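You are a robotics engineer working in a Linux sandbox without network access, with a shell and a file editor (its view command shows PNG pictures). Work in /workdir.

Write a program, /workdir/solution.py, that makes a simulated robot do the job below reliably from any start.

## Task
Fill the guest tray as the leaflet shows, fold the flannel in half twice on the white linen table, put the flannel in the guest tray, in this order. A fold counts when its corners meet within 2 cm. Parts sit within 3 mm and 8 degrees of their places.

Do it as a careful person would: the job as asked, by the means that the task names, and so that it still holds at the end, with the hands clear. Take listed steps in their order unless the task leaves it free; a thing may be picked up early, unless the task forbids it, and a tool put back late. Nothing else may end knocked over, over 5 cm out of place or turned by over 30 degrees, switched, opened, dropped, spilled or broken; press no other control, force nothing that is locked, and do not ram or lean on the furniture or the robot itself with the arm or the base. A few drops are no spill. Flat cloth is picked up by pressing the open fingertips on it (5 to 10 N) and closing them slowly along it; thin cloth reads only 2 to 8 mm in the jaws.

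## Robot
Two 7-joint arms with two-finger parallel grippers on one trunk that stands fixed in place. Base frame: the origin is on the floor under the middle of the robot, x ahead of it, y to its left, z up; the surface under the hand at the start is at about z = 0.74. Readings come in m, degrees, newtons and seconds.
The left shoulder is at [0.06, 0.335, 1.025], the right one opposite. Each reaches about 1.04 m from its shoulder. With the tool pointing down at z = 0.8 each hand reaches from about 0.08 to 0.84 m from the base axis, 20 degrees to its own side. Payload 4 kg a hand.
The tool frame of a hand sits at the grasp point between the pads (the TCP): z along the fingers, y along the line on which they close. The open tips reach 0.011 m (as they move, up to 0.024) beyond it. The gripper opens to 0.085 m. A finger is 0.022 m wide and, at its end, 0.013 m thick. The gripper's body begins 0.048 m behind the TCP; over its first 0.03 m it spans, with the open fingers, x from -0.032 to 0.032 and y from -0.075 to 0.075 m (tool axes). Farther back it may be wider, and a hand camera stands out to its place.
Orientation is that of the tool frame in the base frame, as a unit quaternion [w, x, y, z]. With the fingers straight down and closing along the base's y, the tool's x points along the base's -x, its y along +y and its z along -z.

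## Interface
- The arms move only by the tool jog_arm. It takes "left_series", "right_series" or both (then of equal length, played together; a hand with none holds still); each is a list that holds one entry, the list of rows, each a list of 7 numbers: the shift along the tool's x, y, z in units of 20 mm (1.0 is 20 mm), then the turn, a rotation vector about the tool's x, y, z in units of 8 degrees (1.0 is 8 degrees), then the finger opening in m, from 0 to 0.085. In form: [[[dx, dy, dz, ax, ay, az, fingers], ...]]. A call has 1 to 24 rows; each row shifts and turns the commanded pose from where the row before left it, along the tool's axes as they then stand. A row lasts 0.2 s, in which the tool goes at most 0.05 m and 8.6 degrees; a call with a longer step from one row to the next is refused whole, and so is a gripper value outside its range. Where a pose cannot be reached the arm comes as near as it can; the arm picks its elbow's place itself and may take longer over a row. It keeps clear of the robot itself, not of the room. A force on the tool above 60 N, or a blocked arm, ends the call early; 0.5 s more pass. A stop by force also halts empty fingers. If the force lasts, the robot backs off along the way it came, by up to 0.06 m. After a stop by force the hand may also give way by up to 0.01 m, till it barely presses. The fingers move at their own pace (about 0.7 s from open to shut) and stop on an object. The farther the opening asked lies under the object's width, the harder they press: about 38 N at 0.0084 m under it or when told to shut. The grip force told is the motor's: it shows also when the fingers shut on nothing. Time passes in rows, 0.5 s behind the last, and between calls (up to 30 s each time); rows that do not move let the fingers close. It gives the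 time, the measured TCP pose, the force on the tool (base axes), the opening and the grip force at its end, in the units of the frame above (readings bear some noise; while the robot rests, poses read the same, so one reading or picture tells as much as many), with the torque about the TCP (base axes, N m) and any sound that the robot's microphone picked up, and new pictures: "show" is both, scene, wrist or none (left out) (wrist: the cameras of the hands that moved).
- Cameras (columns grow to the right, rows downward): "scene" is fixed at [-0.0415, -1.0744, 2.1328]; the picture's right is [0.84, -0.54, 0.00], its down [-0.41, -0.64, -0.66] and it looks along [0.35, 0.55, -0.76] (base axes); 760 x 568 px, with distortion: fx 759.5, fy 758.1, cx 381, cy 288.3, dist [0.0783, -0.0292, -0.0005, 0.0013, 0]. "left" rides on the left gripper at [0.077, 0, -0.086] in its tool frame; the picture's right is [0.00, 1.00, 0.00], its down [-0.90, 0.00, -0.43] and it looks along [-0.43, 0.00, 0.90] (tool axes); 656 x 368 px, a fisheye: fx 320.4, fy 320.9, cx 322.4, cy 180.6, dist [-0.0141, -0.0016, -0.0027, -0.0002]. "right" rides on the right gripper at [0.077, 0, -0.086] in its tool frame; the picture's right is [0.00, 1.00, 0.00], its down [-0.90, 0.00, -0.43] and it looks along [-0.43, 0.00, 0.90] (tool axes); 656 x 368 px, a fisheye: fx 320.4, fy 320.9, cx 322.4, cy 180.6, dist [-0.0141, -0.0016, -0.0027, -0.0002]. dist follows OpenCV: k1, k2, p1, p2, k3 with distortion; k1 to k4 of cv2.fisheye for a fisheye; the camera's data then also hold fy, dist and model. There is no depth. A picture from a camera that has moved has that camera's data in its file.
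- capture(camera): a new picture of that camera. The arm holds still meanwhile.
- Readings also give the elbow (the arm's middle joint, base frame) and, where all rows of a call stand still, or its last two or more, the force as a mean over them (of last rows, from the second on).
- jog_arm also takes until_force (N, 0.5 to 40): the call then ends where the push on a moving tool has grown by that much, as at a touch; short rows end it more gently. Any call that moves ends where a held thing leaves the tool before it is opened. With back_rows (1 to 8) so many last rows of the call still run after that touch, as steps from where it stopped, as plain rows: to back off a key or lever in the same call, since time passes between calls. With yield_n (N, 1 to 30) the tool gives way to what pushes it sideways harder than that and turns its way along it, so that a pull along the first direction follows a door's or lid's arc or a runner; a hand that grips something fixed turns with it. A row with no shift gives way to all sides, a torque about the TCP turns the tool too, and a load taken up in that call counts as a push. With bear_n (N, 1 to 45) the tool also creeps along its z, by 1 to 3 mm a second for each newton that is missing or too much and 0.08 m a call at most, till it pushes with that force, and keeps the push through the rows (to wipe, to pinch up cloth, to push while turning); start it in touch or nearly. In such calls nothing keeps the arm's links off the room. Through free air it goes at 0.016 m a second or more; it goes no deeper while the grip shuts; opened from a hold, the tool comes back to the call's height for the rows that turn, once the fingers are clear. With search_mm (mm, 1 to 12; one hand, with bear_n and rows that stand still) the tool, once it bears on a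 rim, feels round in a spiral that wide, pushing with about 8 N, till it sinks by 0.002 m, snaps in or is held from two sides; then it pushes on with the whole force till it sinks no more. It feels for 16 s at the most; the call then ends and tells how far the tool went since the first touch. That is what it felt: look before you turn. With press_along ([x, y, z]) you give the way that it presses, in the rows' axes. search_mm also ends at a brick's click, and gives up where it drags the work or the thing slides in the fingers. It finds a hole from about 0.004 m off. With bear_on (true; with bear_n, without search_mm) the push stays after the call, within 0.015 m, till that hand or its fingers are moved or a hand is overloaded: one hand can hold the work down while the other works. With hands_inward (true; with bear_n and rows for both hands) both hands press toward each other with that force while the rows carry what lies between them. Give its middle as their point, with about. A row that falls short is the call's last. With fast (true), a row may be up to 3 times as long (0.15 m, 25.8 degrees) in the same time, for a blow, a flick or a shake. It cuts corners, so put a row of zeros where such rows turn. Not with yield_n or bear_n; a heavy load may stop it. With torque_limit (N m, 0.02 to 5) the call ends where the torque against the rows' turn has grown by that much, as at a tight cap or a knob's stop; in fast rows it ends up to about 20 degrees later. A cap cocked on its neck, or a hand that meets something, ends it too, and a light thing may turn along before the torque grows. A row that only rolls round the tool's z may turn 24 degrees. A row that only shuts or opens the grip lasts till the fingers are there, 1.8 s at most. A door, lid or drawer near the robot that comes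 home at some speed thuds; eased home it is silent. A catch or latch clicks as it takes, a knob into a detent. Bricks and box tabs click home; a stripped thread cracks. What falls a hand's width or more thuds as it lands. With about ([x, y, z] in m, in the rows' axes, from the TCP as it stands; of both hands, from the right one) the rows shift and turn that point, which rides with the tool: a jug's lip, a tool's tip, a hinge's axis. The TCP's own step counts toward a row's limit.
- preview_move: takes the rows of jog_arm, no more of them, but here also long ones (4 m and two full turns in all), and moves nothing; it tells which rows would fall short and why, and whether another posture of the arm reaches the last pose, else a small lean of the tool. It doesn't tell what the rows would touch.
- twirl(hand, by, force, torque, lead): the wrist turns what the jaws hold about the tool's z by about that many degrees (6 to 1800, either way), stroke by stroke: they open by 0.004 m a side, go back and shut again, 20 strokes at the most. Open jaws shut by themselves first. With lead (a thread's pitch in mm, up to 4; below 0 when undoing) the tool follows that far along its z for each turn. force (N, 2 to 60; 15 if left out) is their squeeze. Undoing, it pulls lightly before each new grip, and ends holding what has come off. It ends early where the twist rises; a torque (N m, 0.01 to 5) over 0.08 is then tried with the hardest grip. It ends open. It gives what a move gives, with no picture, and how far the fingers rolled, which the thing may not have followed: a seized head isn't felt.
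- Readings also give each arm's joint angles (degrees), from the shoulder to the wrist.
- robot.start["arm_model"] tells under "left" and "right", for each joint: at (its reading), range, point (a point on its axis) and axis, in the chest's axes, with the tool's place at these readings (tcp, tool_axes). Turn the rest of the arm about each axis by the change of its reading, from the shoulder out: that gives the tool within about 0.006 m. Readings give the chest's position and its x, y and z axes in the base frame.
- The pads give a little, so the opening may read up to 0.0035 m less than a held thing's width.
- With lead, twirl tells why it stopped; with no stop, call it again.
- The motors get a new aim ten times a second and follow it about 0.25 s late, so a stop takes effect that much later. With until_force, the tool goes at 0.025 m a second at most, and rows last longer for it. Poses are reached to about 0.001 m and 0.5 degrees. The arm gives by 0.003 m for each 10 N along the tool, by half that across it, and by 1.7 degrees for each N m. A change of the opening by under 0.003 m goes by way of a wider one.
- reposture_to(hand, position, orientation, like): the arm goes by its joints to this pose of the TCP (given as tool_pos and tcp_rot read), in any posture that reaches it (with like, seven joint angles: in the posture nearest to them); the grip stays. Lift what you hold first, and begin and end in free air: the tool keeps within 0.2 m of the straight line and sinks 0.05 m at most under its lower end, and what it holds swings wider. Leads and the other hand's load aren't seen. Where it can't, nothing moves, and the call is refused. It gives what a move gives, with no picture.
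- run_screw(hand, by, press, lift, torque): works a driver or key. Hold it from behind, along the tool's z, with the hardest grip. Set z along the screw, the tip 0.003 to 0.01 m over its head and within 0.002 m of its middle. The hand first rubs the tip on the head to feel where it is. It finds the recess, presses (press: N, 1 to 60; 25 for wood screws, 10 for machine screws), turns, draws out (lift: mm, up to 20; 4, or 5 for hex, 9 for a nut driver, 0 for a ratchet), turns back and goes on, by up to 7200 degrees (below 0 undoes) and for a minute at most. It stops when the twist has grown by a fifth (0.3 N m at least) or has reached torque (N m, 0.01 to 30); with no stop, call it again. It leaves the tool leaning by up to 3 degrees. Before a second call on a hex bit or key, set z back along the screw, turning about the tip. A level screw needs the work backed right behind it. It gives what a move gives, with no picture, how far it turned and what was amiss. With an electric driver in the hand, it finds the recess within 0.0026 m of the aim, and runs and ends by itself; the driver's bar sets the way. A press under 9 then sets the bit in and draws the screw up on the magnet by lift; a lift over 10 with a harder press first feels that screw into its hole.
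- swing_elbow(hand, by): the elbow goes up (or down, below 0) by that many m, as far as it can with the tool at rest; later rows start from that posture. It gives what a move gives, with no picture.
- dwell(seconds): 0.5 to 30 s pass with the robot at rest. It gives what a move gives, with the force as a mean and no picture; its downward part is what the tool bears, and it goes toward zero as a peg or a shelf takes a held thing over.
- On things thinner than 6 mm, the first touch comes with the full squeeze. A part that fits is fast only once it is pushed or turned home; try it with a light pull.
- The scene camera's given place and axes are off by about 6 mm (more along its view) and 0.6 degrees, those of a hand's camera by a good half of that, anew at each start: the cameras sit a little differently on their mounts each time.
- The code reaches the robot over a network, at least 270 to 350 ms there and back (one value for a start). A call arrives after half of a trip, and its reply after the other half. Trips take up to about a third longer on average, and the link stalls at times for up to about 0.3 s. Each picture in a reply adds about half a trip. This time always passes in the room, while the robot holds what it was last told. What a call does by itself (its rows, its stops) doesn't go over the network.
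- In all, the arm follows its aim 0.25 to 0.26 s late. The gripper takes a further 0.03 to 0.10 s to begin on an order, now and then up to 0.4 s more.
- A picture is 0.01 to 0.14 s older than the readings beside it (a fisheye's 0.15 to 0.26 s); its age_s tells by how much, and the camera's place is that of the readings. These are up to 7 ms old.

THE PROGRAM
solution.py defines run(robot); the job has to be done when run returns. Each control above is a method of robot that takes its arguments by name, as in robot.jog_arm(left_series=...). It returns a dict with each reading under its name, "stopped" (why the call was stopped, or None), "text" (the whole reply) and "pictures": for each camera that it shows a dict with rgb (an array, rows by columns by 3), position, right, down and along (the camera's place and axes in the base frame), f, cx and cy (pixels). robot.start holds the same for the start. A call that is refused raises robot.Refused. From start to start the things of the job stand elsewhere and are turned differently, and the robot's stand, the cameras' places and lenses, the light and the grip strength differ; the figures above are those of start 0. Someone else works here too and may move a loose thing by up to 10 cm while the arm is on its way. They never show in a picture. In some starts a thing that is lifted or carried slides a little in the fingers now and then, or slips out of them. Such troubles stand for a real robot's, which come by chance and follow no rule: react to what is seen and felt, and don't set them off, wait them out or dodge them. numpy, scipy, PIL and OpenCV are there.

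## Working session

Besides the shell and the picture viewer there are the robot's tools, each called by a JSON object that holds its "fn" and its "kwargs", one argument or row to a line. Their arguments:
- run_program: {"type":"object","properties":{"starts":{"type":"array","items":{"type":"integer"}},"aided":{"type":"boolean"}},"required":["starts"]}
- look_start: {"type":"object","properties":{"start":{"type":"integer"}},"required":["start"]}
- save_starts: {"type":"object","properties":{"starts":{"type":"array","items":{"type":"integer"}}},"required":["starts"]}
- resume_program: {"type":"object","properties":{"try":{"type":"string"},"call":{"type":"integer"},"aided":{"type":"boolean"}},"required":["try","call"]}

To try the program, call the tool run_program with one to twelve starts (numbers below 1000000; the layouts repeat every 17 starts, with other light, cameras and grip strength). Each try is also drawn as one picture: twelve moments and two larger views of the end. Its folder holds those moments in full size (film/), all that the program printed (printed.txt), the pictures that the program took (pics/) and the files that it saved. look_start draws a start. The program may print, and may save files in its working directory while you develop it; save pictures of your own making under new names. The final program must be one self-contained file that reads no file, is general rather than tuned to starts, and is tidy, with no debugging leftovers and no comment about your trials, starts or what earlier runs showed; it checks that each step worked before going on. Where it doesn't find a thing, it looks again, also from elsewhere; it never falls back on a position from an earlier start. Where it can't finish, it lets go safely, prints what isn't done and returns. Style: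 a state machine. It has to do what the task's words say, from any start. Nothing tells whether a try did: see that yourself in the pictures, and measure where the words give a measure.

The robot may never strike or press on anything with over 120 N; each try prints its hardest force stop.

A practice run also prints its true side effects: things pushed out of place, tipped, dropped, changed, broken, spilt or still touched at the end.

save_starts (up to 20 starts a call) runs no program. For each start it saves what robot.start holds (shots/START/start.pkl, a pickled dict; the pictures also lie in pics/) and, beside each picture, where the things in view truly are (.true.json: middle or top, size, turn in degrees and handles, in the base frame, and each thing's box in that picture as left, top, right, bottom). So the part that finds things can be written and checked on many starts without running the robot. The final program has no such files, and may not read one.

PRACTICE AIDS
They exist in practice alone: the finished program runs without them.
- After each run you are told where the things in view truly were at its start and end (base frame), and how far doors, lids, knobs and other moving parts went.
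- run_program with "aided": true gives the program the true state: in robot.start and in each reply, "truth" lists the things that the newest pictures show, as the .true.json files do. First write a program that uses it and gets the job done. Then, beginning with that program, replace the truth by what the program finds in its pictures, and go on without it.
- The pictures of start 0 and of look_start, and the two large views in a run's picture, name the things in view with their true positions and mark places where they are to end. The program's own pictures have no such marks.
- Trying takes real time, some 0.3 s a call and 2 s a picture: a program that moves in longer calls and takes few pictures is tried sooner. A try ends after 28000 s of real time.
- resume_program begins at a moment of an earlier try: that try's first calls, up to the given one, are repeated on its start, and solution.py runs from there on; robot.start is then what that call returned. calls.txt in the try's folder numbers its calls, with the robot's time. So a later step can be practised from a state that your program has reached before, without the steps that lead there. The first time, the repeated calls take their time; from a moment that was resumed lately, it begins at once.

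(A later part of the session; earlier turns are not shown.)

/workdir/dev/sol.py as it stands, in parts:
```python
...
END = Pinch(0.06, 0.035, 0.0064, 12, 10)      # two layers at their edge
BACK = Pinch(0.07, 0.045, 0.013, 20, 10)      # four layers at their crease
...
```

```bash
cd /workdir
cat dev/p3_view.py dev/p5_cloth.py dev/p6_scene.py dev/p7_motion.py
```

```text
# ---------------------------------------------------------------------------
# Pictures
# ---------------------------------------------------------------------------

# Hue, its spread, the least saturation and the greatest brightness.
COLOURS = {"wood": (63, 8, 0.3, 2.0), "yellow": (77, 6, 0.42, 2.0), "orange": (55, 12, 0.42, 2.0),
           "brown": (46, 13, 0.16, 0.55), "pink": (26, 16, 0.12, 2.0), "green": (156, 22, 0.14, 2.0),
           "teal": (-151, 14, 0.3, 2.0), "blue": (-115, 16, 0.2, 2.0)}


def gaze(target, facing, distance, slant=0.0):
    """The tool pose whose camera looks at `target`; `slant` swings the look towards `facing`."""
    R = pointing(facing, np.degrees(np.arcsin(-CAMERA_AXIS[0])) + slant)
    return Pose(np.asarray(target) - R @ (distance * CAMERA_AXIS + CAMERA), R)


class Camera:
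    """What is learnt about one hand camera: how it sits on its mount, and its colour cast."""

    def __init__(self):
        self.mount = np.zeros(6)
        self.white = None


def nudge(step):
    """The small motion given by a shift and a rotation vector."""
    return Pose(step[:3], Rotation.from_rotvec(step[3:]).as_matrix())


class Sheet:
    """A raster on the table: rows run along x, columns along y."""

    def __init__(self, low, high, cell):
        self.low, self.cell = np.array(low[:2]), cell
        self.xy = np.stack(np.meshgrid(*(np.arange(a, b, cell) for a, b in zip(low[:2], high[:2])), indexing="ij"), -1)

    def points(self, height):
        return np.dstack([self.xy, np.full(self.xy.shape[:2], TABLE + height)])

    def lay(self, views, image_of, height):
        """The views' images as they fall on the plane at `height`, averaged, and where any is seen."""
        total, count = np.zeros((2, *self.xy.shape[:2]), np.float32)
        for view in views:
            pixels = view.project(self.points(height))
            seen = view.sees(pixels)
            total += seen * view.sample(image_of(view).astype(np.float32), pixels)
            count += seen
        return total / np.maximum(count, 1), count > 0

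    def stencil(self, prism, yaw, reach):
        """The distance from the prism's side for the cells around a middle one."""
        ticks = np.arange(-int(reach / self.cell), int(reach / self.cell) + 1) * self.cell
        cells = np.stack(np.meshgrid(ticks, ticks, [-1.0], indexing="ij"), -1)[:, :, 0]
        return distance_to(prism._replace(wall=0.0), cells @ rot("z", yaw))


class View:
    """One picture of a hand camera."""

    def __init__(self, picture, camera, tool, opening):
        self.rgb, self.camera, self.tool = np.asarray(picture["rgb"]), camera, tool
        # The place that comes with the picture is offset against the tool's reading, which the hand goes by.
        self.given = Pose(tool(CAMERA), np.array([picture[k] for k in ("right", "down", "along")]).T)
        self.focal = np.array([picture["f"], picture["fy"]])
        self.centre = np.array([picture["cx"], picture["cy"]])
        self.warp = np.r_[np.asarray(picture["dist"])[::-1], 1.0]
        self.opening = opening
        self.clear = self.clear_of_hand()
        self.tones = self.balanced()

    @property
    def pose(self):
        return self.given * nudge(self.camera.mount)

    def project(self, points, mount=None):
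        pose = self.pose if mount is None else self.given * nudge(mount)
        local = pose.inverse()(points)
        radius = np.hypot(local[..., 0], local[..., 1]) + 1e-12
        angle = np.arctan2(radius, local[..., 2])
        bent = angle * np.polyval(self.warp, np.minimum(angle, 1.3) ** 2)
        return local[..., :2] * (bent / radius)[..., None] * self.focal + self.centre

    def silhouette(self, clouds, grow=0):
        """The pixels covered by convex clouds of points."""
        mask = np.zeros(self.rgb.shape[:2], np.uint8)
        for cloud in clouds:
            cv2.fillConvexPoly(mask, cv2.convexHull(np.round(self.project(cloud)).astype(np.int32)), 1)
        return cv2.dilate(mask, np.ones((2 * grow + 1,) * 2, np.uint8)) > 0

    def clear_of_hand(self):
        """The pixels that show the room rather than the hand or the lens's rim."""
        y, tip = self.opening / 2, tip_reach(self.opening)
        clouds = [self.tool(list(product(*box))) for box in hand_boxes(self.opening)[:6]]
        clouds.append(self.tool(list(product((-0.02, 0.02), (-0.035, 0.035), (-0.052, -0.07)))))
        for side in (-1, 1):
            link = [(x, side * at, z) for x in (-0.019, 0.019) for at, z in
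                    ((y, tip - 0.044), (y + 0.014, tip - 0.044), (0.006, -0.077), (0.02, -0.077))]
            clouds.append(self.tool(link))
        rows, columns = np.indices(self.rgb.shape[:2])
        inside = np.hypot(columns - self.centre[0], rows - self.centre[1]) < 315
        inside[:3] = inside[-3:] = False
        return inside & ~self.silhouette(clouds, 4 if self.camera.mount.any() else 14)

    def balanced(self):
        """Brightness, red against green and yellow against blue, with the table's white as (1, 0, 0)."""
        smooth = cv2.GaussianBlur(self.rgb.astype(np.float32), (0, 0), 0.7)
        if self.camera.white is None:
            pixels = self.project(Sheet((0.45, -0.5), (0.78, 0.6), 0.01).points(0.0))
            colours = self.sample(smooth, pixels[self.sees(pixels)])
            white = np.median(colours[colours[:, 2] >= np.percentile(colours[:, 2], 70)], axis=0)
            self.camera.white = white / white.mean()
        red, green, blue = cv2.split(smooth / self.camera.white)
        level = max(10.0, np.percentile(np.maximum(red, green)[self.clear], 75))
        return np.dstack([(red + green + blue) / 3, red - green, (red + green) / 2 - blue]) / np.float32(level)

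    @cached_property
    def colours(self):
        """Hue, saturation and brightness of each pixel."""
        light, reddish, yellowish = cv2.split(cv2.GaussianBlur(self.tones, (0, 0), 1.0))
        return np.degrees(np.arctan2(yellowish, reddish)), np.hypot(reddish, yellowish) / (light + 0.04), light

    def coloured(self, name):
        """The pixels that have the named colour."""
        hue, saturation, light = self.colours
        middle, spread, least, brightest = COLOURS[name]
        return (np.abs(wrap(hue - middle)) < spread) & (saturation > least) & (light < brightest)

    def sample(self, image, pixels):
        flat = pixels.reshape(-1, 2).astype(np.float32)
        padded = np.resize(flat, (-(-len(flat) // 1024), 1024, 2))
        values = cv2.remap(image, padded[..., 0], padded[..., 1], cv2.INTER_LINEAR)
        return values.reshape(-1, *image.shape[2:])[:len(flat)].reshape(pixels.shape[:-1] + image.shape[2:])

    def sees(self, pixels, mask=None):
        return self.sample((self.clear if mask is None else mask).astype(np.uint8), pixels) > 0


# ---------------------------------------------------------------------------
# Seeing the flannel
# ---------------------------------------------------------------------------

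FLANNEL, LAYER = 0.267, 0.0033
HEM_INSET = 0.018             # the fingers take a hem this far from its corners


def flannel_outline(views, region, others, height):
    """The flannel's outline on the plane at `height`, anticlockwise; None if it isn't seen.

    `others` are clouds that are not part of it and may hide it.
    """
    sheet = Sheet(*region, 0.0015)
    least, hits = np.full(sheet.xy.shape[:2], np.inf), False
    for view in views:
        pixels = view.project(sheet.points(height))
        seen = view.sees(pixels, view.clear & ~view.silhouette(others, 2))
        tones = view.sample(view.tones, pixels)
        least = np.where(seen, np.minimum(least, tones[..., 2] / (tones[..., 0] + 0.1)), least)
        hits = hits | seen & view.sees(pixels, view.coloured("yellow"))
    least[np.isinf(least)] = 0
    if np.sum(hits) * sheet.cell ** 2 < 0.004:
        return None
    mask = (least > 0.55 * np.median(least[hits])).astype(np.uint8)
    _, labels = cv2.connectedComponents(cv2.morphologyEx(mask, cv2.MORPH_OPEN, np.ones((3, 3), np.uint8)))
    patch = labels == np.argmax(np.bincount(labels[hits], labels[hits] > 0))
    cells = max(cv2.findContours(patch.astype(np.uint8), cv2.RETR_EXTERNAL, cv2.CHAIN_APPROX_NONE)[0], key=len)[:, 0]
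    line = sheet.xy[cells[:, 1], cells[:, 0]]
    return line if cv2.contourArea(line.astype(np.float32), oriented=True) > 0 else line[::-1]


def leftward(vector):
    """The unit vector a quarter turn to the left of a vector in the plane."""
    return unit(vector[..., ::-1] * [-1, 1])


def nearest_hem(outline):
    """The corners (right and left) at the ends of the stretch that looks most like a hem facing the robot."""
    back, ahead = (unit(np.roll(outline, shift, axis=0) - outline) for shift in (18, -18))
    angles = np.degrees(np.arccos(np.sum(back * ahead, axis=1)))
    hull = cv2.convexHull(outline.astype(np.float32), returnPoints=False)[:, 0]
    corners = [i for i in hull if angles[i] <= min(angles[j] for j in hull
                                                   if np.linalg.norm(outline[i] - outline[j]) < 0.03)]

    def price(right, left):
        chord = outline[right] - outline[left]
        stretch = np.roll(outline, -left, axis=0)[:(right - left) % len(outline) + 1]
        bulge = np.abs((stretch - outline[left]) @ leftward(chord)).max()
        return ((max(angles[right], 90) + max(angles[left], 90)) / 40 + bulge / 0.02
                + abs(np.linalg.norm(chord) - FLANNEL) / 0.04 + (azimuth(leftward(chord)) / 50) ** 2)

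    right, left = min(permutations(corners, 2), key=lambda pair: price(*pair))
    return {"right": outline[right], "left": outline[left]}


def hem_spot(outline, corner, along, inward):
    """The point of a hem next to its corner at which a fingertip just inside of it is well on the flannel."""
    local = (outline - corner) @ np.array([along, inward]).T
    for inset in np.arange(HEM_INSET, 0.05, 0.002):
        offsets = local[np.abs(local[:, 0] - inset) < 0.004, 1]
        spot = corner + inset * along + np.median(offsets[offsets < offsets.min() + 0.008]) * inward
        pad = spot - PAD_HALF * along + (HEM.bite + 0.006) * inward
        if cv2.pointPolygonTest(outline.astype(np.float32), tuple(pad), True) > 0.004:
            break
    return spot


class Quad:
    """The four straight sides that fit an outline: near, right, far and left, as the robot sees them."""

    def __init__(self, outline):
        corners = cv2.boxPoints(cv2.minAreaRect(outline.astype(np.float32))).astype(float)
        corners = corners[np.argsort([azimuth(corner - corners.mean(0)) for corner in corners])]
        corners = np.roll(corners, -np.argmin((corners + np.roll(corners, -1, axis=0))[:, 0]), axis=0)
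        for _ in range(3):
            normals = leftward(np.roll(corners, -1, axis=0) - corners)
            side_of = np.argmin(np.abs(np.einsum("nsk,sk->ns", outline[:, None] - corners, normals)), axis=1)
            lines = [cv2.fitLine(np.vstack([outline[side_of == s], corners[s], corners[(s + 1) % 4]]).astype(np.float32)
                                 * 1000, cv2.DIST_HUBER, 0, 0.01, 0.01)[:, 0] for s in range(4)]
            lines = [np.cross([x / 1000, y / 1000, 1], [dx, dy, 0]) for dx, dy, x, y in lines]
            meetings = np.cross(np.roll(lines, 1, axis=0), lines)
            corners = meetings[:, :2] / meetings[:, 2:]
        self.corners = corners          # near left, near right, far right, far left
        self.centre = corners.mean(0)
        self.sides = np.linalg.norm(np.roll(corners, -1, axis=0) - corners, axis=1)
        self.yaw = azimuth(corners[2] + corners[3] - corners[0] - corners[1])
        self.tips = outline[np.argmax(outline @ unit(corners - self.centre).T, axis=0)]
        self.bluntness = np.linalg.norm(self.tips - corners, axis=1).max()
        self.raggedness = max(abs(cv2.pointPolygonTest(corners.astype(np.float32), tuple(point), True))
                              for point in outline)


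# ---------------------------------------------------------------------------
# What is known of the table
# ---------------------------------------------------------------------------

class Setback(Exception):
    """A step did not turn out as it should."""


class Scene:
    """The places of the table's edge, the tray, the parts and the flannel, kept up to date from views."""

    def __init__(self):
        self.edge = None
        self.tray = None
        self.flannel = None
        self.steps = leaflet_steps()
        self.parts = {part.name: part for step in self.steps for part in step}
        self.seated = set()

    def seats(self, part):
        """The poses in which a part is in its place; the lid and the soap go by what holds them."""
        seat = self.tray * Pose(part.seat, rot("z", 90))
        holder = self.holder(part)
        if holder:
            seat = seat.shifted((holder.pose.p - self.tray(holder.seat)) * [1, 1, 0] * (0.5 if part.drop else 1))
        return [seat, seat * Pose(R=rot("z", 180))] if part.oblong else [seat]

    def holder(self, part):
        return next((other for other in self.parts.values() if other.name in self.seated
                     and other.seat[:2] == part.seat[:2] and other.seat[2] < part.seat[2]), None)

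    def over_tray(self, point):
        return bool(np.all(np.abs(self.tray.inverse()(point)[:2]) < TRAY_HALF))

    def clouds(self, views=None, behind=None):
        """The parts' bodies; with `behind`, only those that may hide that part in the views."""
        def in_front(part):
            middle, other = (p.pose((0, 0, p.height / 2)) for p in (part, behind))
            return any(np.linalg.norm(middle - view.pose.p) < np.linalg.norm(other - view.pose.p) for view in views)

        return [part.pose(cloud) for part in self.parts.values() if part.pose and part is not behind
                and (behind is None or in_front(part)) for cloud in part.bodies]

    def clutter(self, moving=None):
        clutter = Clutter(self.edge)
        for offset, prism in TRAY_PRISMS:
            clutter.add(self.tray * Pose(offset), [prism], 0.002 if prism.wall else 0.008)
        for part in self.parts.values():
            if part.pose and part is not moving:
                clutter.add(part.pose, part.prisms, 0.008 if moving and part is self.holder(moving) else 0.0)
        return clutter

    def move_tray(self, pose):
        """Notes a new pose of the tray; what is in it has gone along."""
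        for part in self.parts.values():
            if self.tray and part.pose and self.over_tray(part.pose.p):
                part.pose = pose * self.tray.inverse() * part.pose
        self.tray = pose

    def find_tray(self, views):
        guesses = spot_tray(views)
        if self.seated and guesses:
            guesses = [min(guesses, key=self.tray.angle_to)]
        matches = [fit(views, TRAY_EDGES, guess, TURNING, (14, 8, 4)) for guess in guesses]
        if not matches:
            raise Setback("the tray is not in sight")
        self.move_tray(max(matches, key=lambda match: match.share).pose)

    def check_tray(self, views, others=()):
        """Fits the tray anew; the others are what may hide it besides the parts."""
        match = fit(views, TRAY_EDGES, self.tray, TURNING, (8, 4, 2.5, 2), self.clouds() + list(others))
        if match.share < 0.55 and match.count > 30:
            raise Setback("the tray is not where it was")
        if match.count > 120:
            self.move_tray(match.pose)

    def check_part(self, views, part):
        """Fits a part anew near its known place and tells whether it is there."""
        match = confirm(views, part, part.pose, self.clouds(views, part))
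        part.pose = match.pose if match else part.pose
        return match is not None

    def find_part(self, views, part):
        """Looks for a part all over the table; its pose is None if it isn't seen."""
        part.pose = None
        region = ((self.edge, WORKSPACE[0][1]), (self.edge + 0.66, self.tray.p[1] + 0.1))
        others = self.clouds() + [self.tray(TRAY_BODY)]
        matches = [confirm(views, part, pose) for pose in spot_part(views, part, region, others)]
        best = max(filter(None, matches), key=lambda match: match.share, default=None)
        part.pose = best and best.pose

    def find_flannel(self, views, height=LAYER):
        """Notes the flannel's outline on the table and tells whether it is seen."""
        region = ((self.edge + 0.01, WORKSPACE[0][1]), (self.edge + 0.5, WORKSPACE[1][1]))
        outline = flannel_outline(views, region, self.clouds() + [self.tray(TRAY_BODY)], height)
        self.flannel = self.flannel if outline is None else outline
        return outline is not None


# ---------------------------------------------------------------------------
# Moving
# ---------------------------------------------------------------------------

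PARK = {hand: Pose((0.42, 0.5 * side, 1.02), pointing(0)) for hand, side in SIDE.items()}


class Arms:
    """The robot's controls, in terms of poses."""

    def __init__(self, robot):
        self.robot, self.reply = robot, robot.start
        self.cameras = {hand: Camera() for hand in SIDE}
        self.opening = {hand: min(WIDE, self.gap(hand)) for hand in SIDE}

    def tool(self, hand):
        w, x, y, z = self.reply[f"{hand}_tcp_rot"]
        return Pose(self.reply[f"{hand}_tool_pos"], Rotation.from_quat([x, y, z, w]).as_matrix())

    def gap(self, hand):
        return self.reply[f"{hand}_finger_gap"]

    def joints(self, hand):
        return self.reply[f"{hand}_joint angles"]

    def view(self, hand):
        return View(self.reply["pictures"][hand], self.cameras[hand], self.tool(hand), self.gap(hand))

    def wrench(self, hand):
        return np.array([self.reply[f"{hand}_contact_force"], self.reply[f"{hand}_wrist_torque"]])

    def call(self, control, **arguments):
        self.reply = getattr(self.robot, control)(**arguments)

    def follow(self, ways, step=0.04, still=0, look=False, **options):
        """Moves the hands together through their waypoints and tells whether they got to the end.

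        A waypoint is a pose, or a pose and the opening to have on the way to it.
        """
        poses = {hand: self.tool(hand) for hand in ways}
        rows = {hand: [] for hand in ways}
        for points in zip(*ways.values()):
            legs = {}
            for hand, point in zip(ways, points):
                goal, opening = point if isinstance(point, tuple) else (point, self.opening[hand])
                legs[hand] = (goal.p - poses[hand].p, Rotation.from_matrix(poses[hand].R.T @ goal.R).as_rotvec())
                self.opening[hand] = opening
            count = max(1, *(int(np.ceil(max(np.linalg.norm(shift) / step, np.linalg.norm(turn) / np.radians(8))))
                             for shift, turn in legs.values()))
            for (hand, (shift, turn)), _ in product(legs.items(), range(count)):
                local = np.r_[poses[hand].R.T @ shift, turn] / count
                poses[hand] = poses[hand] * nudge(local)
                rows[hand].append(([*(local[:3] / 0.02), *(np.degrees(local[3:]) / 8), self.opening[hand]], poses[hand]))
        for hand in ways:
            rows[hand] += [([0] * 6 + [self.opening[hand]], poses[hand])] * max(still, 3 * look)
        total = len(rows[hand])
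        calls = np.array_split(np.arange(total), -(-total // 24))
        for call in calls:
            series = {f"{hand}_series": [[[float(v) for v in rows[hand][i][0]] for i in call]] for hand in ways}
            if look and call is calls[-1]:
                series["show"] = "wrist"
            aims = {hand: rows[hand][call[-1]][1] for hand in ways}
            self.call("jog_arm", **series, **options)
            astray = any(np.linalg.norm(self.tool(hand).p - aim.p) > 0.012 or self.tool(hand).angle_to(aim) > 4
                         for hand, aim in aims.items())
            if self.reply["stopped"] or (astray and "bear_n" not in options):
                return False
        return True

    def move(self, ways, **options):
        if not self.follow(ways, **options):
            raise Setback(self.reply["stopped"] or "an arm fell short")

    def touch(self, hand, goal, force=3.0, step=0.01):
        """Moves slowly towards `goal` and tells whether something was met on the way."""
        return not self.follow({hand: [goal]}, step=step, until_force=force)

    def grip(self, hand, opening, still=2, look=False):
        self.follow({hand: [(self.tool(hand), opening)]}, still=still, look=look)

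    def bear(self, hand, force, way):
        """Lowers the hand, by `way` or so, till it bears down with `force`."""
        tool = self.tool(hand)
        self.move({hand: [tool]}, still=3 + int(way / 0.003), bear_n=force, press_along=(-tool.R[2]).tolist())

    def way_to(self, hand, goal, floor=0.0):
        """Waypoints to `goal` that keep the TCP at the height `floor` or above on the way."""
        start = self.tool(hand)
        high = [pose.raised(max(0.0, floor - pose.p[2])) for pose in (start, goal)]
        q = self.joints(hand)
        way = sweep(hand, *high, wrist_roll=q[6] + q[4] * np.cos(np.radians(q[5])))
        return high[:1] * bool(floor > start.p[2]) + way + [goal] * bool(floor > goal.p[2])

    def travel(self, goals, floor=CRUISE + 0.035, opening=None, look=False):
        """Takes the hands to their goals through free air, mending an arm's posture if need be."""
        ways = {hand: self.way_to(hand, goal, floor) for hand, goal in goals.items()}
        length = max(map(len, ways.values()))
        ways = {hand: [(pose, self.opening[hand] if opening is None else opening)
                       for pose in way + way[-1:] * (length - len(way))] for hand, way in ways.items()}
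        arrived = self.follow(ways, look=look)
        if self.reply["stopped"]:
            raise Setback(self.reply["stopped"])
        if any([self.mend_posture(hand, goal, floor, arrived) for hand, goal in goals.items()]) or not arrived:
            self.follow({hand: [goal] for hand, goal in goals.items()}, still=2)
            self.move({hand: [goal] for hand, goal in goals.items()}, look=look)

    def poised(self, hand):
        """Whether the elbow is up and no joint is wound near to its end."""
        return bool(np.all(np.abs(self.joints(hand)) < (110, 180, 65, 180, 125, 180, 165)))

    def mend_posture(self, hand, goal, floor, arrived):
        """Raises a drooping elbow and unwinds a twisted arm; tells whether the arm was moved."""
        if arrived and self.poised(hand):
            return False
        self.call("swing_elbow", hand=hand, by=0.4)
        self.grip(hand, self.opening[hand], still=3)
        if self.poised(hand) and (arrived or self.follow({hand: self.way_to(hand, goal, floor)})):
            return True
        high = goal.raised(max(0.0, floor + 0.05 - goal.p[2]))
        self.follow({hand: [self.tool(hand).raised(max(0.0, floor + 0.05 - self.tool(hand).p[2]))]})
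        x, y, z, w = Rotation.from_matrix(high.R).as_quat()
        try:
            self.call("reposture_to", hand=hand, position=high.p.tolist(), orientation=[w, x, y, z],
                      like=posture(hand, high)[0].tolist())
        except self.robot.Refused as refusal:
            raise Setback(f"the {hand} arm cannot get there ({refusal})")
        return True
```

```bash
cd /workdir; cat dev/p8_job.py; cat dev/x_log.py dev/x_cloth.py dev/x_resume.py dev/x_try.py
```

```text
# ---------------------------------------------------------------------------
# The job
# ---------------------------------------------------------------------------

State = Enum("State", "SURVEY CHOOSE PICK PLACE SEARCH ASSESS SPREAD UNFOLD FETCH FOLD_ONCE FOLD_AGAIN STOW INSPECT DONE")

# Where each hand looks first (place, facing, slant), and where else the right one can look for parts.
OVERVIEW = [{"right": ((0.62, -0.16), 90, 0), "left": ((0.62, 0.26), -90, 0)},
            {"right": ((0.62, -0.42), 90, -5), "left": ((0.56, 0.15), 0, 0)}]
LOOKOUTS = [((0.52, -0.42), 0, 0), ((0.5, -0.52), -80, 0), ((0.78, -0.35), 0, 15), ((0.58, -0.12), 10, 0)]
RIM_ROUNDING = 0.0035         # a part that rests on the rim of its seat has sunk by less than this
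SQUEEZE = 0.009               # the fingers are told to close this much more than a part is wide


class Looking:
    """Finds things and keeps the scene up to date."""

    def __init__(self, robot):
        self.arms, self.scene = Arms(robot), Scene()

    def look_from(self, goals):
        self.arms.travel(goals, opening=WIDE, look=True)
        return [self.arms.view(hand) for hand in goals]

    def overlook(self, outlooks):
        return self.look_from({hand: gaze(on_table(xy), facing, 0.44, slant)
                               for hand, (xy, facing, slant) in outlooks.items()})

    def park(self, hand):
        if np.linalg.norm(self.arms.tool(hand).p - PARK[hand].p) > 0.02:
            self.arms.travel({hand: PARK[hand]})

    def tray_views(self, hand):
        """Close views of the tray from different sides and at different slants."""
        target = self.scene.tray((0.02, 0.0, 0.02))
        radial = azimuth(target - shoulder(hand))
        views = []
        for turn, slant in ((-70, -20), (0, 20), (70, -20)):
            options = {(t, s): gaze(target, radial + (turn + t) * SIDE[hand], 0.28, slant + s)
                       for t in (-20, 0, 20) for s in (0, 10, 20, 30)}
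            best = min(options, key=lambda key: strain(hand, options[key]) + abs(key[0]) / 100 + key[1] / 30)
            views += self.look_from({hand: options[best]})
        return views

    def survey(self):
        arms, scene = self.arms, self.scene
        views = [view for outlooks in OVERVIEW for view in self.overlook(outlooks)]
        scene.find_tray(views)
        views += self.overlook({"right": LOOKOUTS[0]})
        views += self.tray_views("left")
        self.park("left")
        views += self.tray_views("right")
        scene.edge = find_table_edge(views)
        for hand in SIDE:
            own = [view for view in views if view.camera is arms.cameras[hand]]
            match = fit(own, TRAY_EDGES, scene.tray, TURNING + [0, 0, 0.0005, 0, 0, 0], (20, 14, 8, 5, 3, 2, 2),
                        calibrate=True)
            if match.share < 0.7 or scene.edge is None:
                raise Setback("the pictures of the tray do not agree")
        scene.move_tray(match.pose)
        scene.find_flannel(views[:4])
        views = own
        for part in scene.parts.values():
            scene.find_part(views[:4], part)
        return State.CHOOSE if all(part.pose for part in scene.parts.values()) else State.SEARCH

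    def search(self):
        """Looks over the table till every part is found again."""
        scene = self.scene
        self.park("left")
        views, loose = [], [part for part in scene.parts.values() if part.name not in scene.seated]
        for outlook in [outlooks["right"] for outlooks in OVERVIEW] + LOOKOUTS:
            views += self.overlook({"right": outlook})
            for part in loose[:]:
                if not (part.pose and scene.check_part(views, part)) and len(views) > 1:
                    scene.find_part(views, part)
                    if part.pose:
                        loose.remove(part)
                elif part.pose and len(views) > 1:
                    loose.remove(part)
            if not loose:
                return State.CHOOSE
        raise Setback("not found: " + ", ".join(part.name for part in loose))


class Filling(Looking):
    """The steps that bring the parts to their seats."""

    part = carry = hold = source = None

    def best_carry(self, part, source, goals, clutter, hands):
        carries = [plan_carry(hand, part, source, goals, clutter) for hand in hands]
        return min(filter(None, carries), key=lambda carry: carry.price, default=None)

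    def choose(self):
        """Plans the next part's way to its seat, by a stop in the empty compartment if need be."""
        scene = self.scene
        waiting = next(filter(None, ([p for p in step if p.name not in scene.seated] for step in scene.steps)), None)
        if not waiting:
            return State.ASSESS
        self.part = part = max(waiting, key=lambda p: (scene.over_tray(p.pose.p),
                                                       np.linalg.norm(scene.tray(p.seat) - shoulder("right"))))
        clutter, seats = scene.clutter(part), scene.seats(part)
        in_tray = scene.over_tray(part.pose.p)
        self.carry = self.best_carry(part, part.pose, seats, clutter, SIDE if in_tray else ["right"])
        if not in_tray and (self.carry is None or self.carry.price > 3):
            stops = [scene.tray * Pose(COMPARTMENT, rot("z", yaw)) for yaw in ((90, -90) if part.oblong else (0,))]
            first = plan_carry("right", part, part.pose, stops, clutter)
            second = first and self.best_carry(part, first.seat, seats, clutter, SIDE)
            if second and (self.carry is None or max(first.price, second.price) + 1 < self.carry.price):
                self.carry = first
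        if self.carry is None:
            raise Setback("no way to take it")
        return State.PICK

    def pick(self):
        arms, scene, part, carry = self.arms, self.scene, self.part, self.carry
        hand, width, planned = carry.hand, carry.grip.width, part.pose
        self.park(OTHER[hand])
        views = self.look_from({hand: aloft(carry.pick, planned)})
        if not scene.check_part(views, part):
            raise Setback(f"the {part.name} is not where it was")
        if np.linalg.norm(part.pose.p - planned.p) > 0.006 or part.pose.angle_to(planned) > 5:
            return State.CHOOSE
        self.hold, self.source = carry.pick.inverse() * planned, part.pose
        tool = part.pose * self.hold.inverse()
        arms.move({hand: [(aloft(tool, part.pose), min(WIDE, width + PICK_PLAY))]})
        if arms.touch(hand, tool):
            raise Setback(f"the fingers met something on the way to the {part.name}")
        arms.move({hand: [tool]})
        arms.grip(hand, max(0.0, width - SQUEEZE))
        if not self.holding():
            raise Setback(f"the fingers did not close on the {part.name}")
        arms.move({hand: [aloft(tool, part.pose)]})
        return State.PLACE

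    def holding(self):
        width = self.carry.grip.width
        return max(0.001, width - 0.005) < self.arms.gap(self.carry.hand) < width + 0.004

    def place(self):
        arms, scene, part, carry = self.arms, self.scene, self.part, self.carry
        hand, seat = carry.hand, scene.tray.inverse() * carry.seat
        final = np.linalg.norm(seat.p - part.seat) < 0.01
        part.pose = None
        arms.travel({hand: aloft(carry.place, carry.seat)}, look=True)
        if not self.holding():
            raise Setback(f"the {part.name} has left the fingers")
        view = arms.view(hand)
        scene.check_tray([view], [(view.tool * self.hold)(cloud) for cloud in part.bodies])
        seat = scene.tray * seat
        if final and not part.drop:
            self.insert(seat)
        else:
            self.set_down(seat, part.drop * final)
        self.release(seat)
        view = arms.view(hand)
        scene.check_tray([view])
        if not scene.check_part([view], part):
            raise Setback(f"the {part.name} is not where it was put")
        if final:
            scene.seated.add(part.name)
        return State.CHOOSE

    def set_down(self, pose, drop=0.0):
        """Lowers the held part till it stands at `pose`, or hangs `drop` over it."""
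        hand, tool = self.carry.hand, pose * self.hold.inverse()
        if self.arms.touch(hand, tool.raised(0.012)):
            raise Setback(f"something is in the way of the {self.part.name}")
        self.arms.touch(hand, tool.raised(drop or -0.003), step=0.003)

    def insert(self, seat):
        """Sets the held part into its seat; where it lands on the rim, the torque tells which way to shift."""
        arms, hand, depth, tool = self.arms, self.carry.hand, self.part.depth, seat * self.hold.inverse()
        if arms.touch(hand, tool.raised(depth + 0.008)):
            raise Setback(f"something is in the way of the {self.part.name}")
        for _ in range(6):
            arms.move({hand: [tool.raised(depth + 0.007)]}, still=1)
            idle = arms.wrench(hand)
            arms.bear(hand, 7, depth + 0.007)
            now = arms.tool(hand)
            if now.p[2] - tool.p[2] < depth - RIM_ROUNDING:
                return
            force, torque = arms.wrench(hand) - idle
            torque -= np.cross((now * self.hold).p - now.p, force)
            arms.move({hand: [now.raised(0.008)]})
            tool = tool.shifted(0.0015 * unit(np.cross(torque, UP)))
        raise Setback(f"the {self.part.name} does not go in")

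    def release(self, pose):
        """Lets go of the part, which stands at `pose`, and looks down at it."""
        arms, hand = self.arms, self.carry.hand
        tool = arms.tool(hand)
        arms.move({hand: [tool.raised(0.002), (tool.raised(0.002), self.carry.grip.width + PLACE_PLAY)]}, still=2)
        self.part.pose = pose
        arms.move({hand: [tool.raised(0.04), aloft(tool, pose)]}, step=0.02)
        arms.grip(hand, WIDE, look=True)

    def put_back(self):
        """Returns the held part to where it was taken from."""
        self.arms.travel({self.carry.hand: aloft(self.source * self.hold.inverse(), self.source)})
        self.set_down(self.source)
        self.release(self.source)


# ---- development logging (not part of the final program) ----
import pickle, sys, time, traceback
LOG = open('log.txt', 'w'); REC = []; CUR = {}
def L(*a):
    print('%6.1f' % CUR['job'].arms.reply['t'], *a, file=LOG, flush=True)
def ps(P): return None if P is None else (P.p, P.R)
def mm(v): return '[' + ' '.join('%.1f' % (x * 1e3) for x in v) + ']'
def dg(R): return '[' + ' '.join('%.1f' % x for x in np.degrees(Rotation.from_matrix(R).as_rotvec())) + ']'
_view = Arms.view
def view(self, hand):
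    v = _view(self, hand); j = CUR['job']; v.n = len(REC)
    REC.append(dict(hand=hand, pic={k: x for k, x in self.reply['pictures'][hand].items()}, p=v.tool.p, R=v.tool.R, gap=v.opening, t=self.reply['t'],
                    tag=sys._getframe(1).f_code.co_name + '<' + sys._getframe(2).f_code.co_name, state=CUR.get('state'), part=j.part and j.part.name, hold=ps(j.hold), tray=ps(j.scene.tray),
                    poses={n: ps(p.pose) for n, p in j.scene.parts.items()}, truth=self.reply.get('truth'), flannel=j.scene.flannel, folds=j.folds, call=CUR['calls']))
    L('view', v.n, hand, 'call', CUR['calls']); return v
Arms.view = view
_call = Arms.call
def call(self, control, **k):
    _call(self, control, **k); CUR['calls'] += 1; reply = self.reply; hands = [h for h in SIDE if h + '_series' in k or k.get('hand') == h]
    if control != 'jog_arm': L('  ' + control)
    if reply['stopped'] or any(np.linalg.norm(reply[h + '_contact_force']) > 2.5 for h in hands) or 'short' in reply['text']:
        L('  call', CUR['calls'], (reply['stopped'] or '').split('hand): ')[-1][:28], *['%s %s F%s T%s gap %.1f' % (h[0], mm(self.tool(h).p), list(map(float, reply[h + '_contact_force'])), list(map(float, reply[h + '_wrist_torque'])), self.gap(h) * 1e3) for h in hands])
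    TEXT.write('--- %d\n%s\n' % (CUR['calls'], reply['text']))
TEXT = open('texts.txt', 'w'); Arms.call = call
_fit = fit
def fit(views, edges, pose, play, *a, **k):
    m = _fit(views, edges, pose, play, *a, **k); who = sys._getframe(1).f_code.co_name
    if who == 'confirm': who = sys._getframe(2).f_code.co_name
    if who not in ('find_part', '<listcomp>'):
        fr = k.get('frame') or Pose(pose.p)
        d = fr.inverse() * m.pose * pose.inverse() * fr
        name = 'tray' if edges is TRAY_EDGES else next((n for n, p in CUR['job'].scene.parts.items() if p.edges is edges), '?')
        L('  fit', who, name, [getattr(v, 'n', None) for v in views], 'share %.2f n %d' % (m.share, m.count), 'd', mm(d.p), dg(d.R))
    return m
def traced(name):
    f = getattr(Job, name)
    def g(self, *a):
        CUR['state'] = name; L(name.upper(), 'call', CUR['calls'])
        try: r = f(self, *a)
        except Setback as e:
            L('SETBACK', e); raise
        if name == 'assess':
            q = self.quad; L('  quad', self.folds, mm(q.centre), mm(q.sides), 'yaw %.1f blunt %.1f ragged %.1f area %.2f' % (q.yaw, q.bluntness * 1e3, q.raggedness * 1e3, cv2.contourArea(self.scene.flannel.astype(np.float32)) / FLANNEL ** 2), r.name)
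        if name == 'choose' and r is State.PICK:
            c = self.carry; L('  plan', self.part.name, c.hand, 'price %.1f tilt %.0f' % (c.price, 180 - c.pick.lean), 'w', c.grip.width, c.grip.xy, 'facing %.0f>%.0f' % (facing_of(c.pick), facing_of(c.place)), 'from', mm(self.part.pose.p), 'to', mm(c.seat.p))
        return r
    setattr(Job, name, g)
for s in State:
    if hasattr(Job, s.name.lower()): traced(s.name.lower())
_pinch = Job.pinch
def pinch(self, hand, *a, **k):
    try: _pinch(self, hand, *a, **k)
    finally: L('  pinch', hand, 'gap %.1f' % (self.arms.gap(hand) * 1e3), 'tip', mm(self.arms.tool(hand)((0, 0, .024))))
Job.pinch = pinch
def run(robot):
    j = CUR['job'] = Job(robot); CUR['calls'] = 0
    try: globals().get('dev_run', Job.run)(j)
    except Exception as e:
        traceback.print_exc(file=LOG); LOG.flush(); print('EXC', repr(e)[:150])
    finally:
        for r in REC: r['pic']['rgb'] = cv2.imencode('.png', np.asarray(r['pic']['rgb']))[1]
        pickle.dump(dict(views=REC, cams={h: (c.mount, c.white) for h, c in j.arms.cameras.items()}, tray=ps(j.scene.tray), edge=j.scene.edge), open('rec.pkl', 'wb'))
def dev_run(job):
    job.survey(); job.run(State.ASSESS)
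def restore(job, run, call):
    d = pickle.load(open(f'/workdir/runs/{run}/rec.pkl', 'rb')); r = [r for r in d['views'] if r['call'] <= call][-1]
    for h in SIDE: job.arms.cameras[h].mount, job.arms.cameras[h].white = d['cams'][h]
    S = job.scene; S.edge = d['edge']; S.tray = Pose(*r['tray']); S.flannel = r.get('flannel'); job.folds = r.get('folds', 0)
    for k, p in r['poses'].items():
        S.parts[k].pose = p and Pose(*p)
        if p and np.linalg.norm(p[0] - S.tray(S.parts[k].seat)) < 0.005: S.seated.add(k)
def snap(job, *hands):
    job.arms.follow({h: [job.arms.tool(h)] for h in hands}, look=True)
    return [job.arms.view(h) for h in hands]
def counter():
    n = int(open('/workdir/tmp/variant.txt').read()); open('/workdir/tmp/variant.txt', 'w').write(str(n + 1)); return n
def peek(job, hand, target, facing, slant, d, tag):
    CUR['state'] = tag
    try: job.look_from({hand: gaze(target, facing, d, slant)}); REC[-1]['target'] = target
    except Setback as e: L(tag, e)
    CUR['state'] = 'x'
def side_peek(job, target, ends, tag):
    opts = [(strain(h, gaze(target, ends + 180 + t, .22, s)) + abs(t) / 50 + abs(s - 30) / 30, h, ends + 180 + t, s) for h in SIDE for t in (-60, -30, 0, 30, 60) for s in (0, 15, 30)]
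    _, h, f, s = min(opts); job.park(OTHER[h]); peek(job, h, target, f, s, .22, tag)
def until(job, state, stop, most=14):
    for _ in range(most):
        if state in (stop, State.DONE): break
        try: state = getattr(job, state.name.lower())()
        except Setback as e: state = job.recover(state, e)
    return state is stop
VARIANTS = dict(E=Pinch(0.06, 0.035, .0064, 12, 10), F=Pinch(0.07, 0.048, .0064, 10, 10), G=Pinch(0.052, 0.027, .0064, 13, 10), H=Pinch(0.06, 0.035, .0072, 14, 14))
def sweep_lean(job, hand, edge, inward, facing, pinch, leans):
    arms = job.arms; at = lambda l: leaning(edge + (pinch.bite - pinch.opening / 2) * heading(inward)[:2], 0, inward, -l, facing, 0)
    job.park(OTHER[hand]); arms.travel({hand: at(leans[0]).raised(.06)}, opening=pinch.opening); out = []
    for l in leans:
        arms.move({hand: [at(l).raised(.016)]}, still=2); idle = arms.wrench(hand); arms.bear(hand, 10, .03); w = arms.wrench(hand) - idle; t = arms.tool(hand)
        out.append('%.1f(%.1f): arm %.0f z %.1f' % (l, 180 - t.lean, 1e3 * (w[1] @ heading(inward - 90)) / w[0][2], 1e3 * (t((0, 0, tip_reach(pinch.opening)))[2] - TABLE)))
    L('sweep', *out); arms.move({hand: [at(l).raised(.04)]})
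def jaws(job, hand, tag):
    CUR['state'] = tag; snap(job, hand); REC[-1]['target'] = job.fingertips(hand) + .04 * job.arms.tool(hand).R[:, 0] + [0, 0, .005]
def dev_run(job):
    global END
    arms = job.arms; scene = job.scene; first = counter(); state = State.ASSESS
    job.survey()
    for k in range(4):
        if not until(job, state, State.FOLD_AGAIN): return
        name = 'EFGH'[(first + k) % 4]; END = VARIANTS[name]; start, end = job.strip_ends()
        _, hand, (pinch, over, off) = job.plan_fold(start, end)
        pass
        job.pinch_alone(hand, pinch, END.force); jaws(job, hand, '%s %.1f' % (name, arms.gap(hand) * 1e3))
        arms.move({hand: over}, step=.02); ahead = heading(azimuth(end - start)) * (END.bite - .035)
        off = [(p.shifted(ahead), o) for p, o in off]; arms.move({hand: off[:1]}, step=.01); arms.move({hand: off[1:]}, step=.01)
        scene.flannel, job.folds = np.array([end + (start - end) / 4]), 2
        job.assess(); REC[-1]['target'] = on_table(job.quad.centre, .008); REC[-1]['state'] = 'top'
        crease, ends = job.strip_ends(); az = azimuth(ends - crease); facing = -90 if hand == 'left' else 90
        if k == 0 and first < 4: sweep_lean(job, hand, crease, az, facing, BACK, (7, 8, 9, 10))
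        try:
            job.pinch_alone(hand, pinching(BACK, crease, az, facing, 0), BACK.force); jaws(job, hand, 'back %.1f' % (arms.gap(hand) * 1e3))
            lean = (0, -15)[(first // 4 + k) % 2]
            arms.move({hand: drawing(((-.035, .022, 0), (-.02, .036, 0), (.02, .036, 0), (.035, .028, 0)), crease, az + 180, lean, -facing, 0)}, step=.012)
            arms.move({hand: drawing(((.035, .028, .035), (.045, .028, .05), (.063, .044, .06), (.063, .1, .06)), crease, az + 180, 0, -facing, 0)}, step=.012)
            scene.flannel = np.array([job.quad.centre - .07 * heading(az)[:2]])
            job.assess(); REC[-1]['target'] = on_table(job.quad.centre, .008); REC[-1]['state'] = 'dragged %d' % lean
        except Setback as e: job.recover(State.STOW, e); job.assess()
        state = State.UNFOLD; job.spreads = 0; job.setbacks.clear()
```

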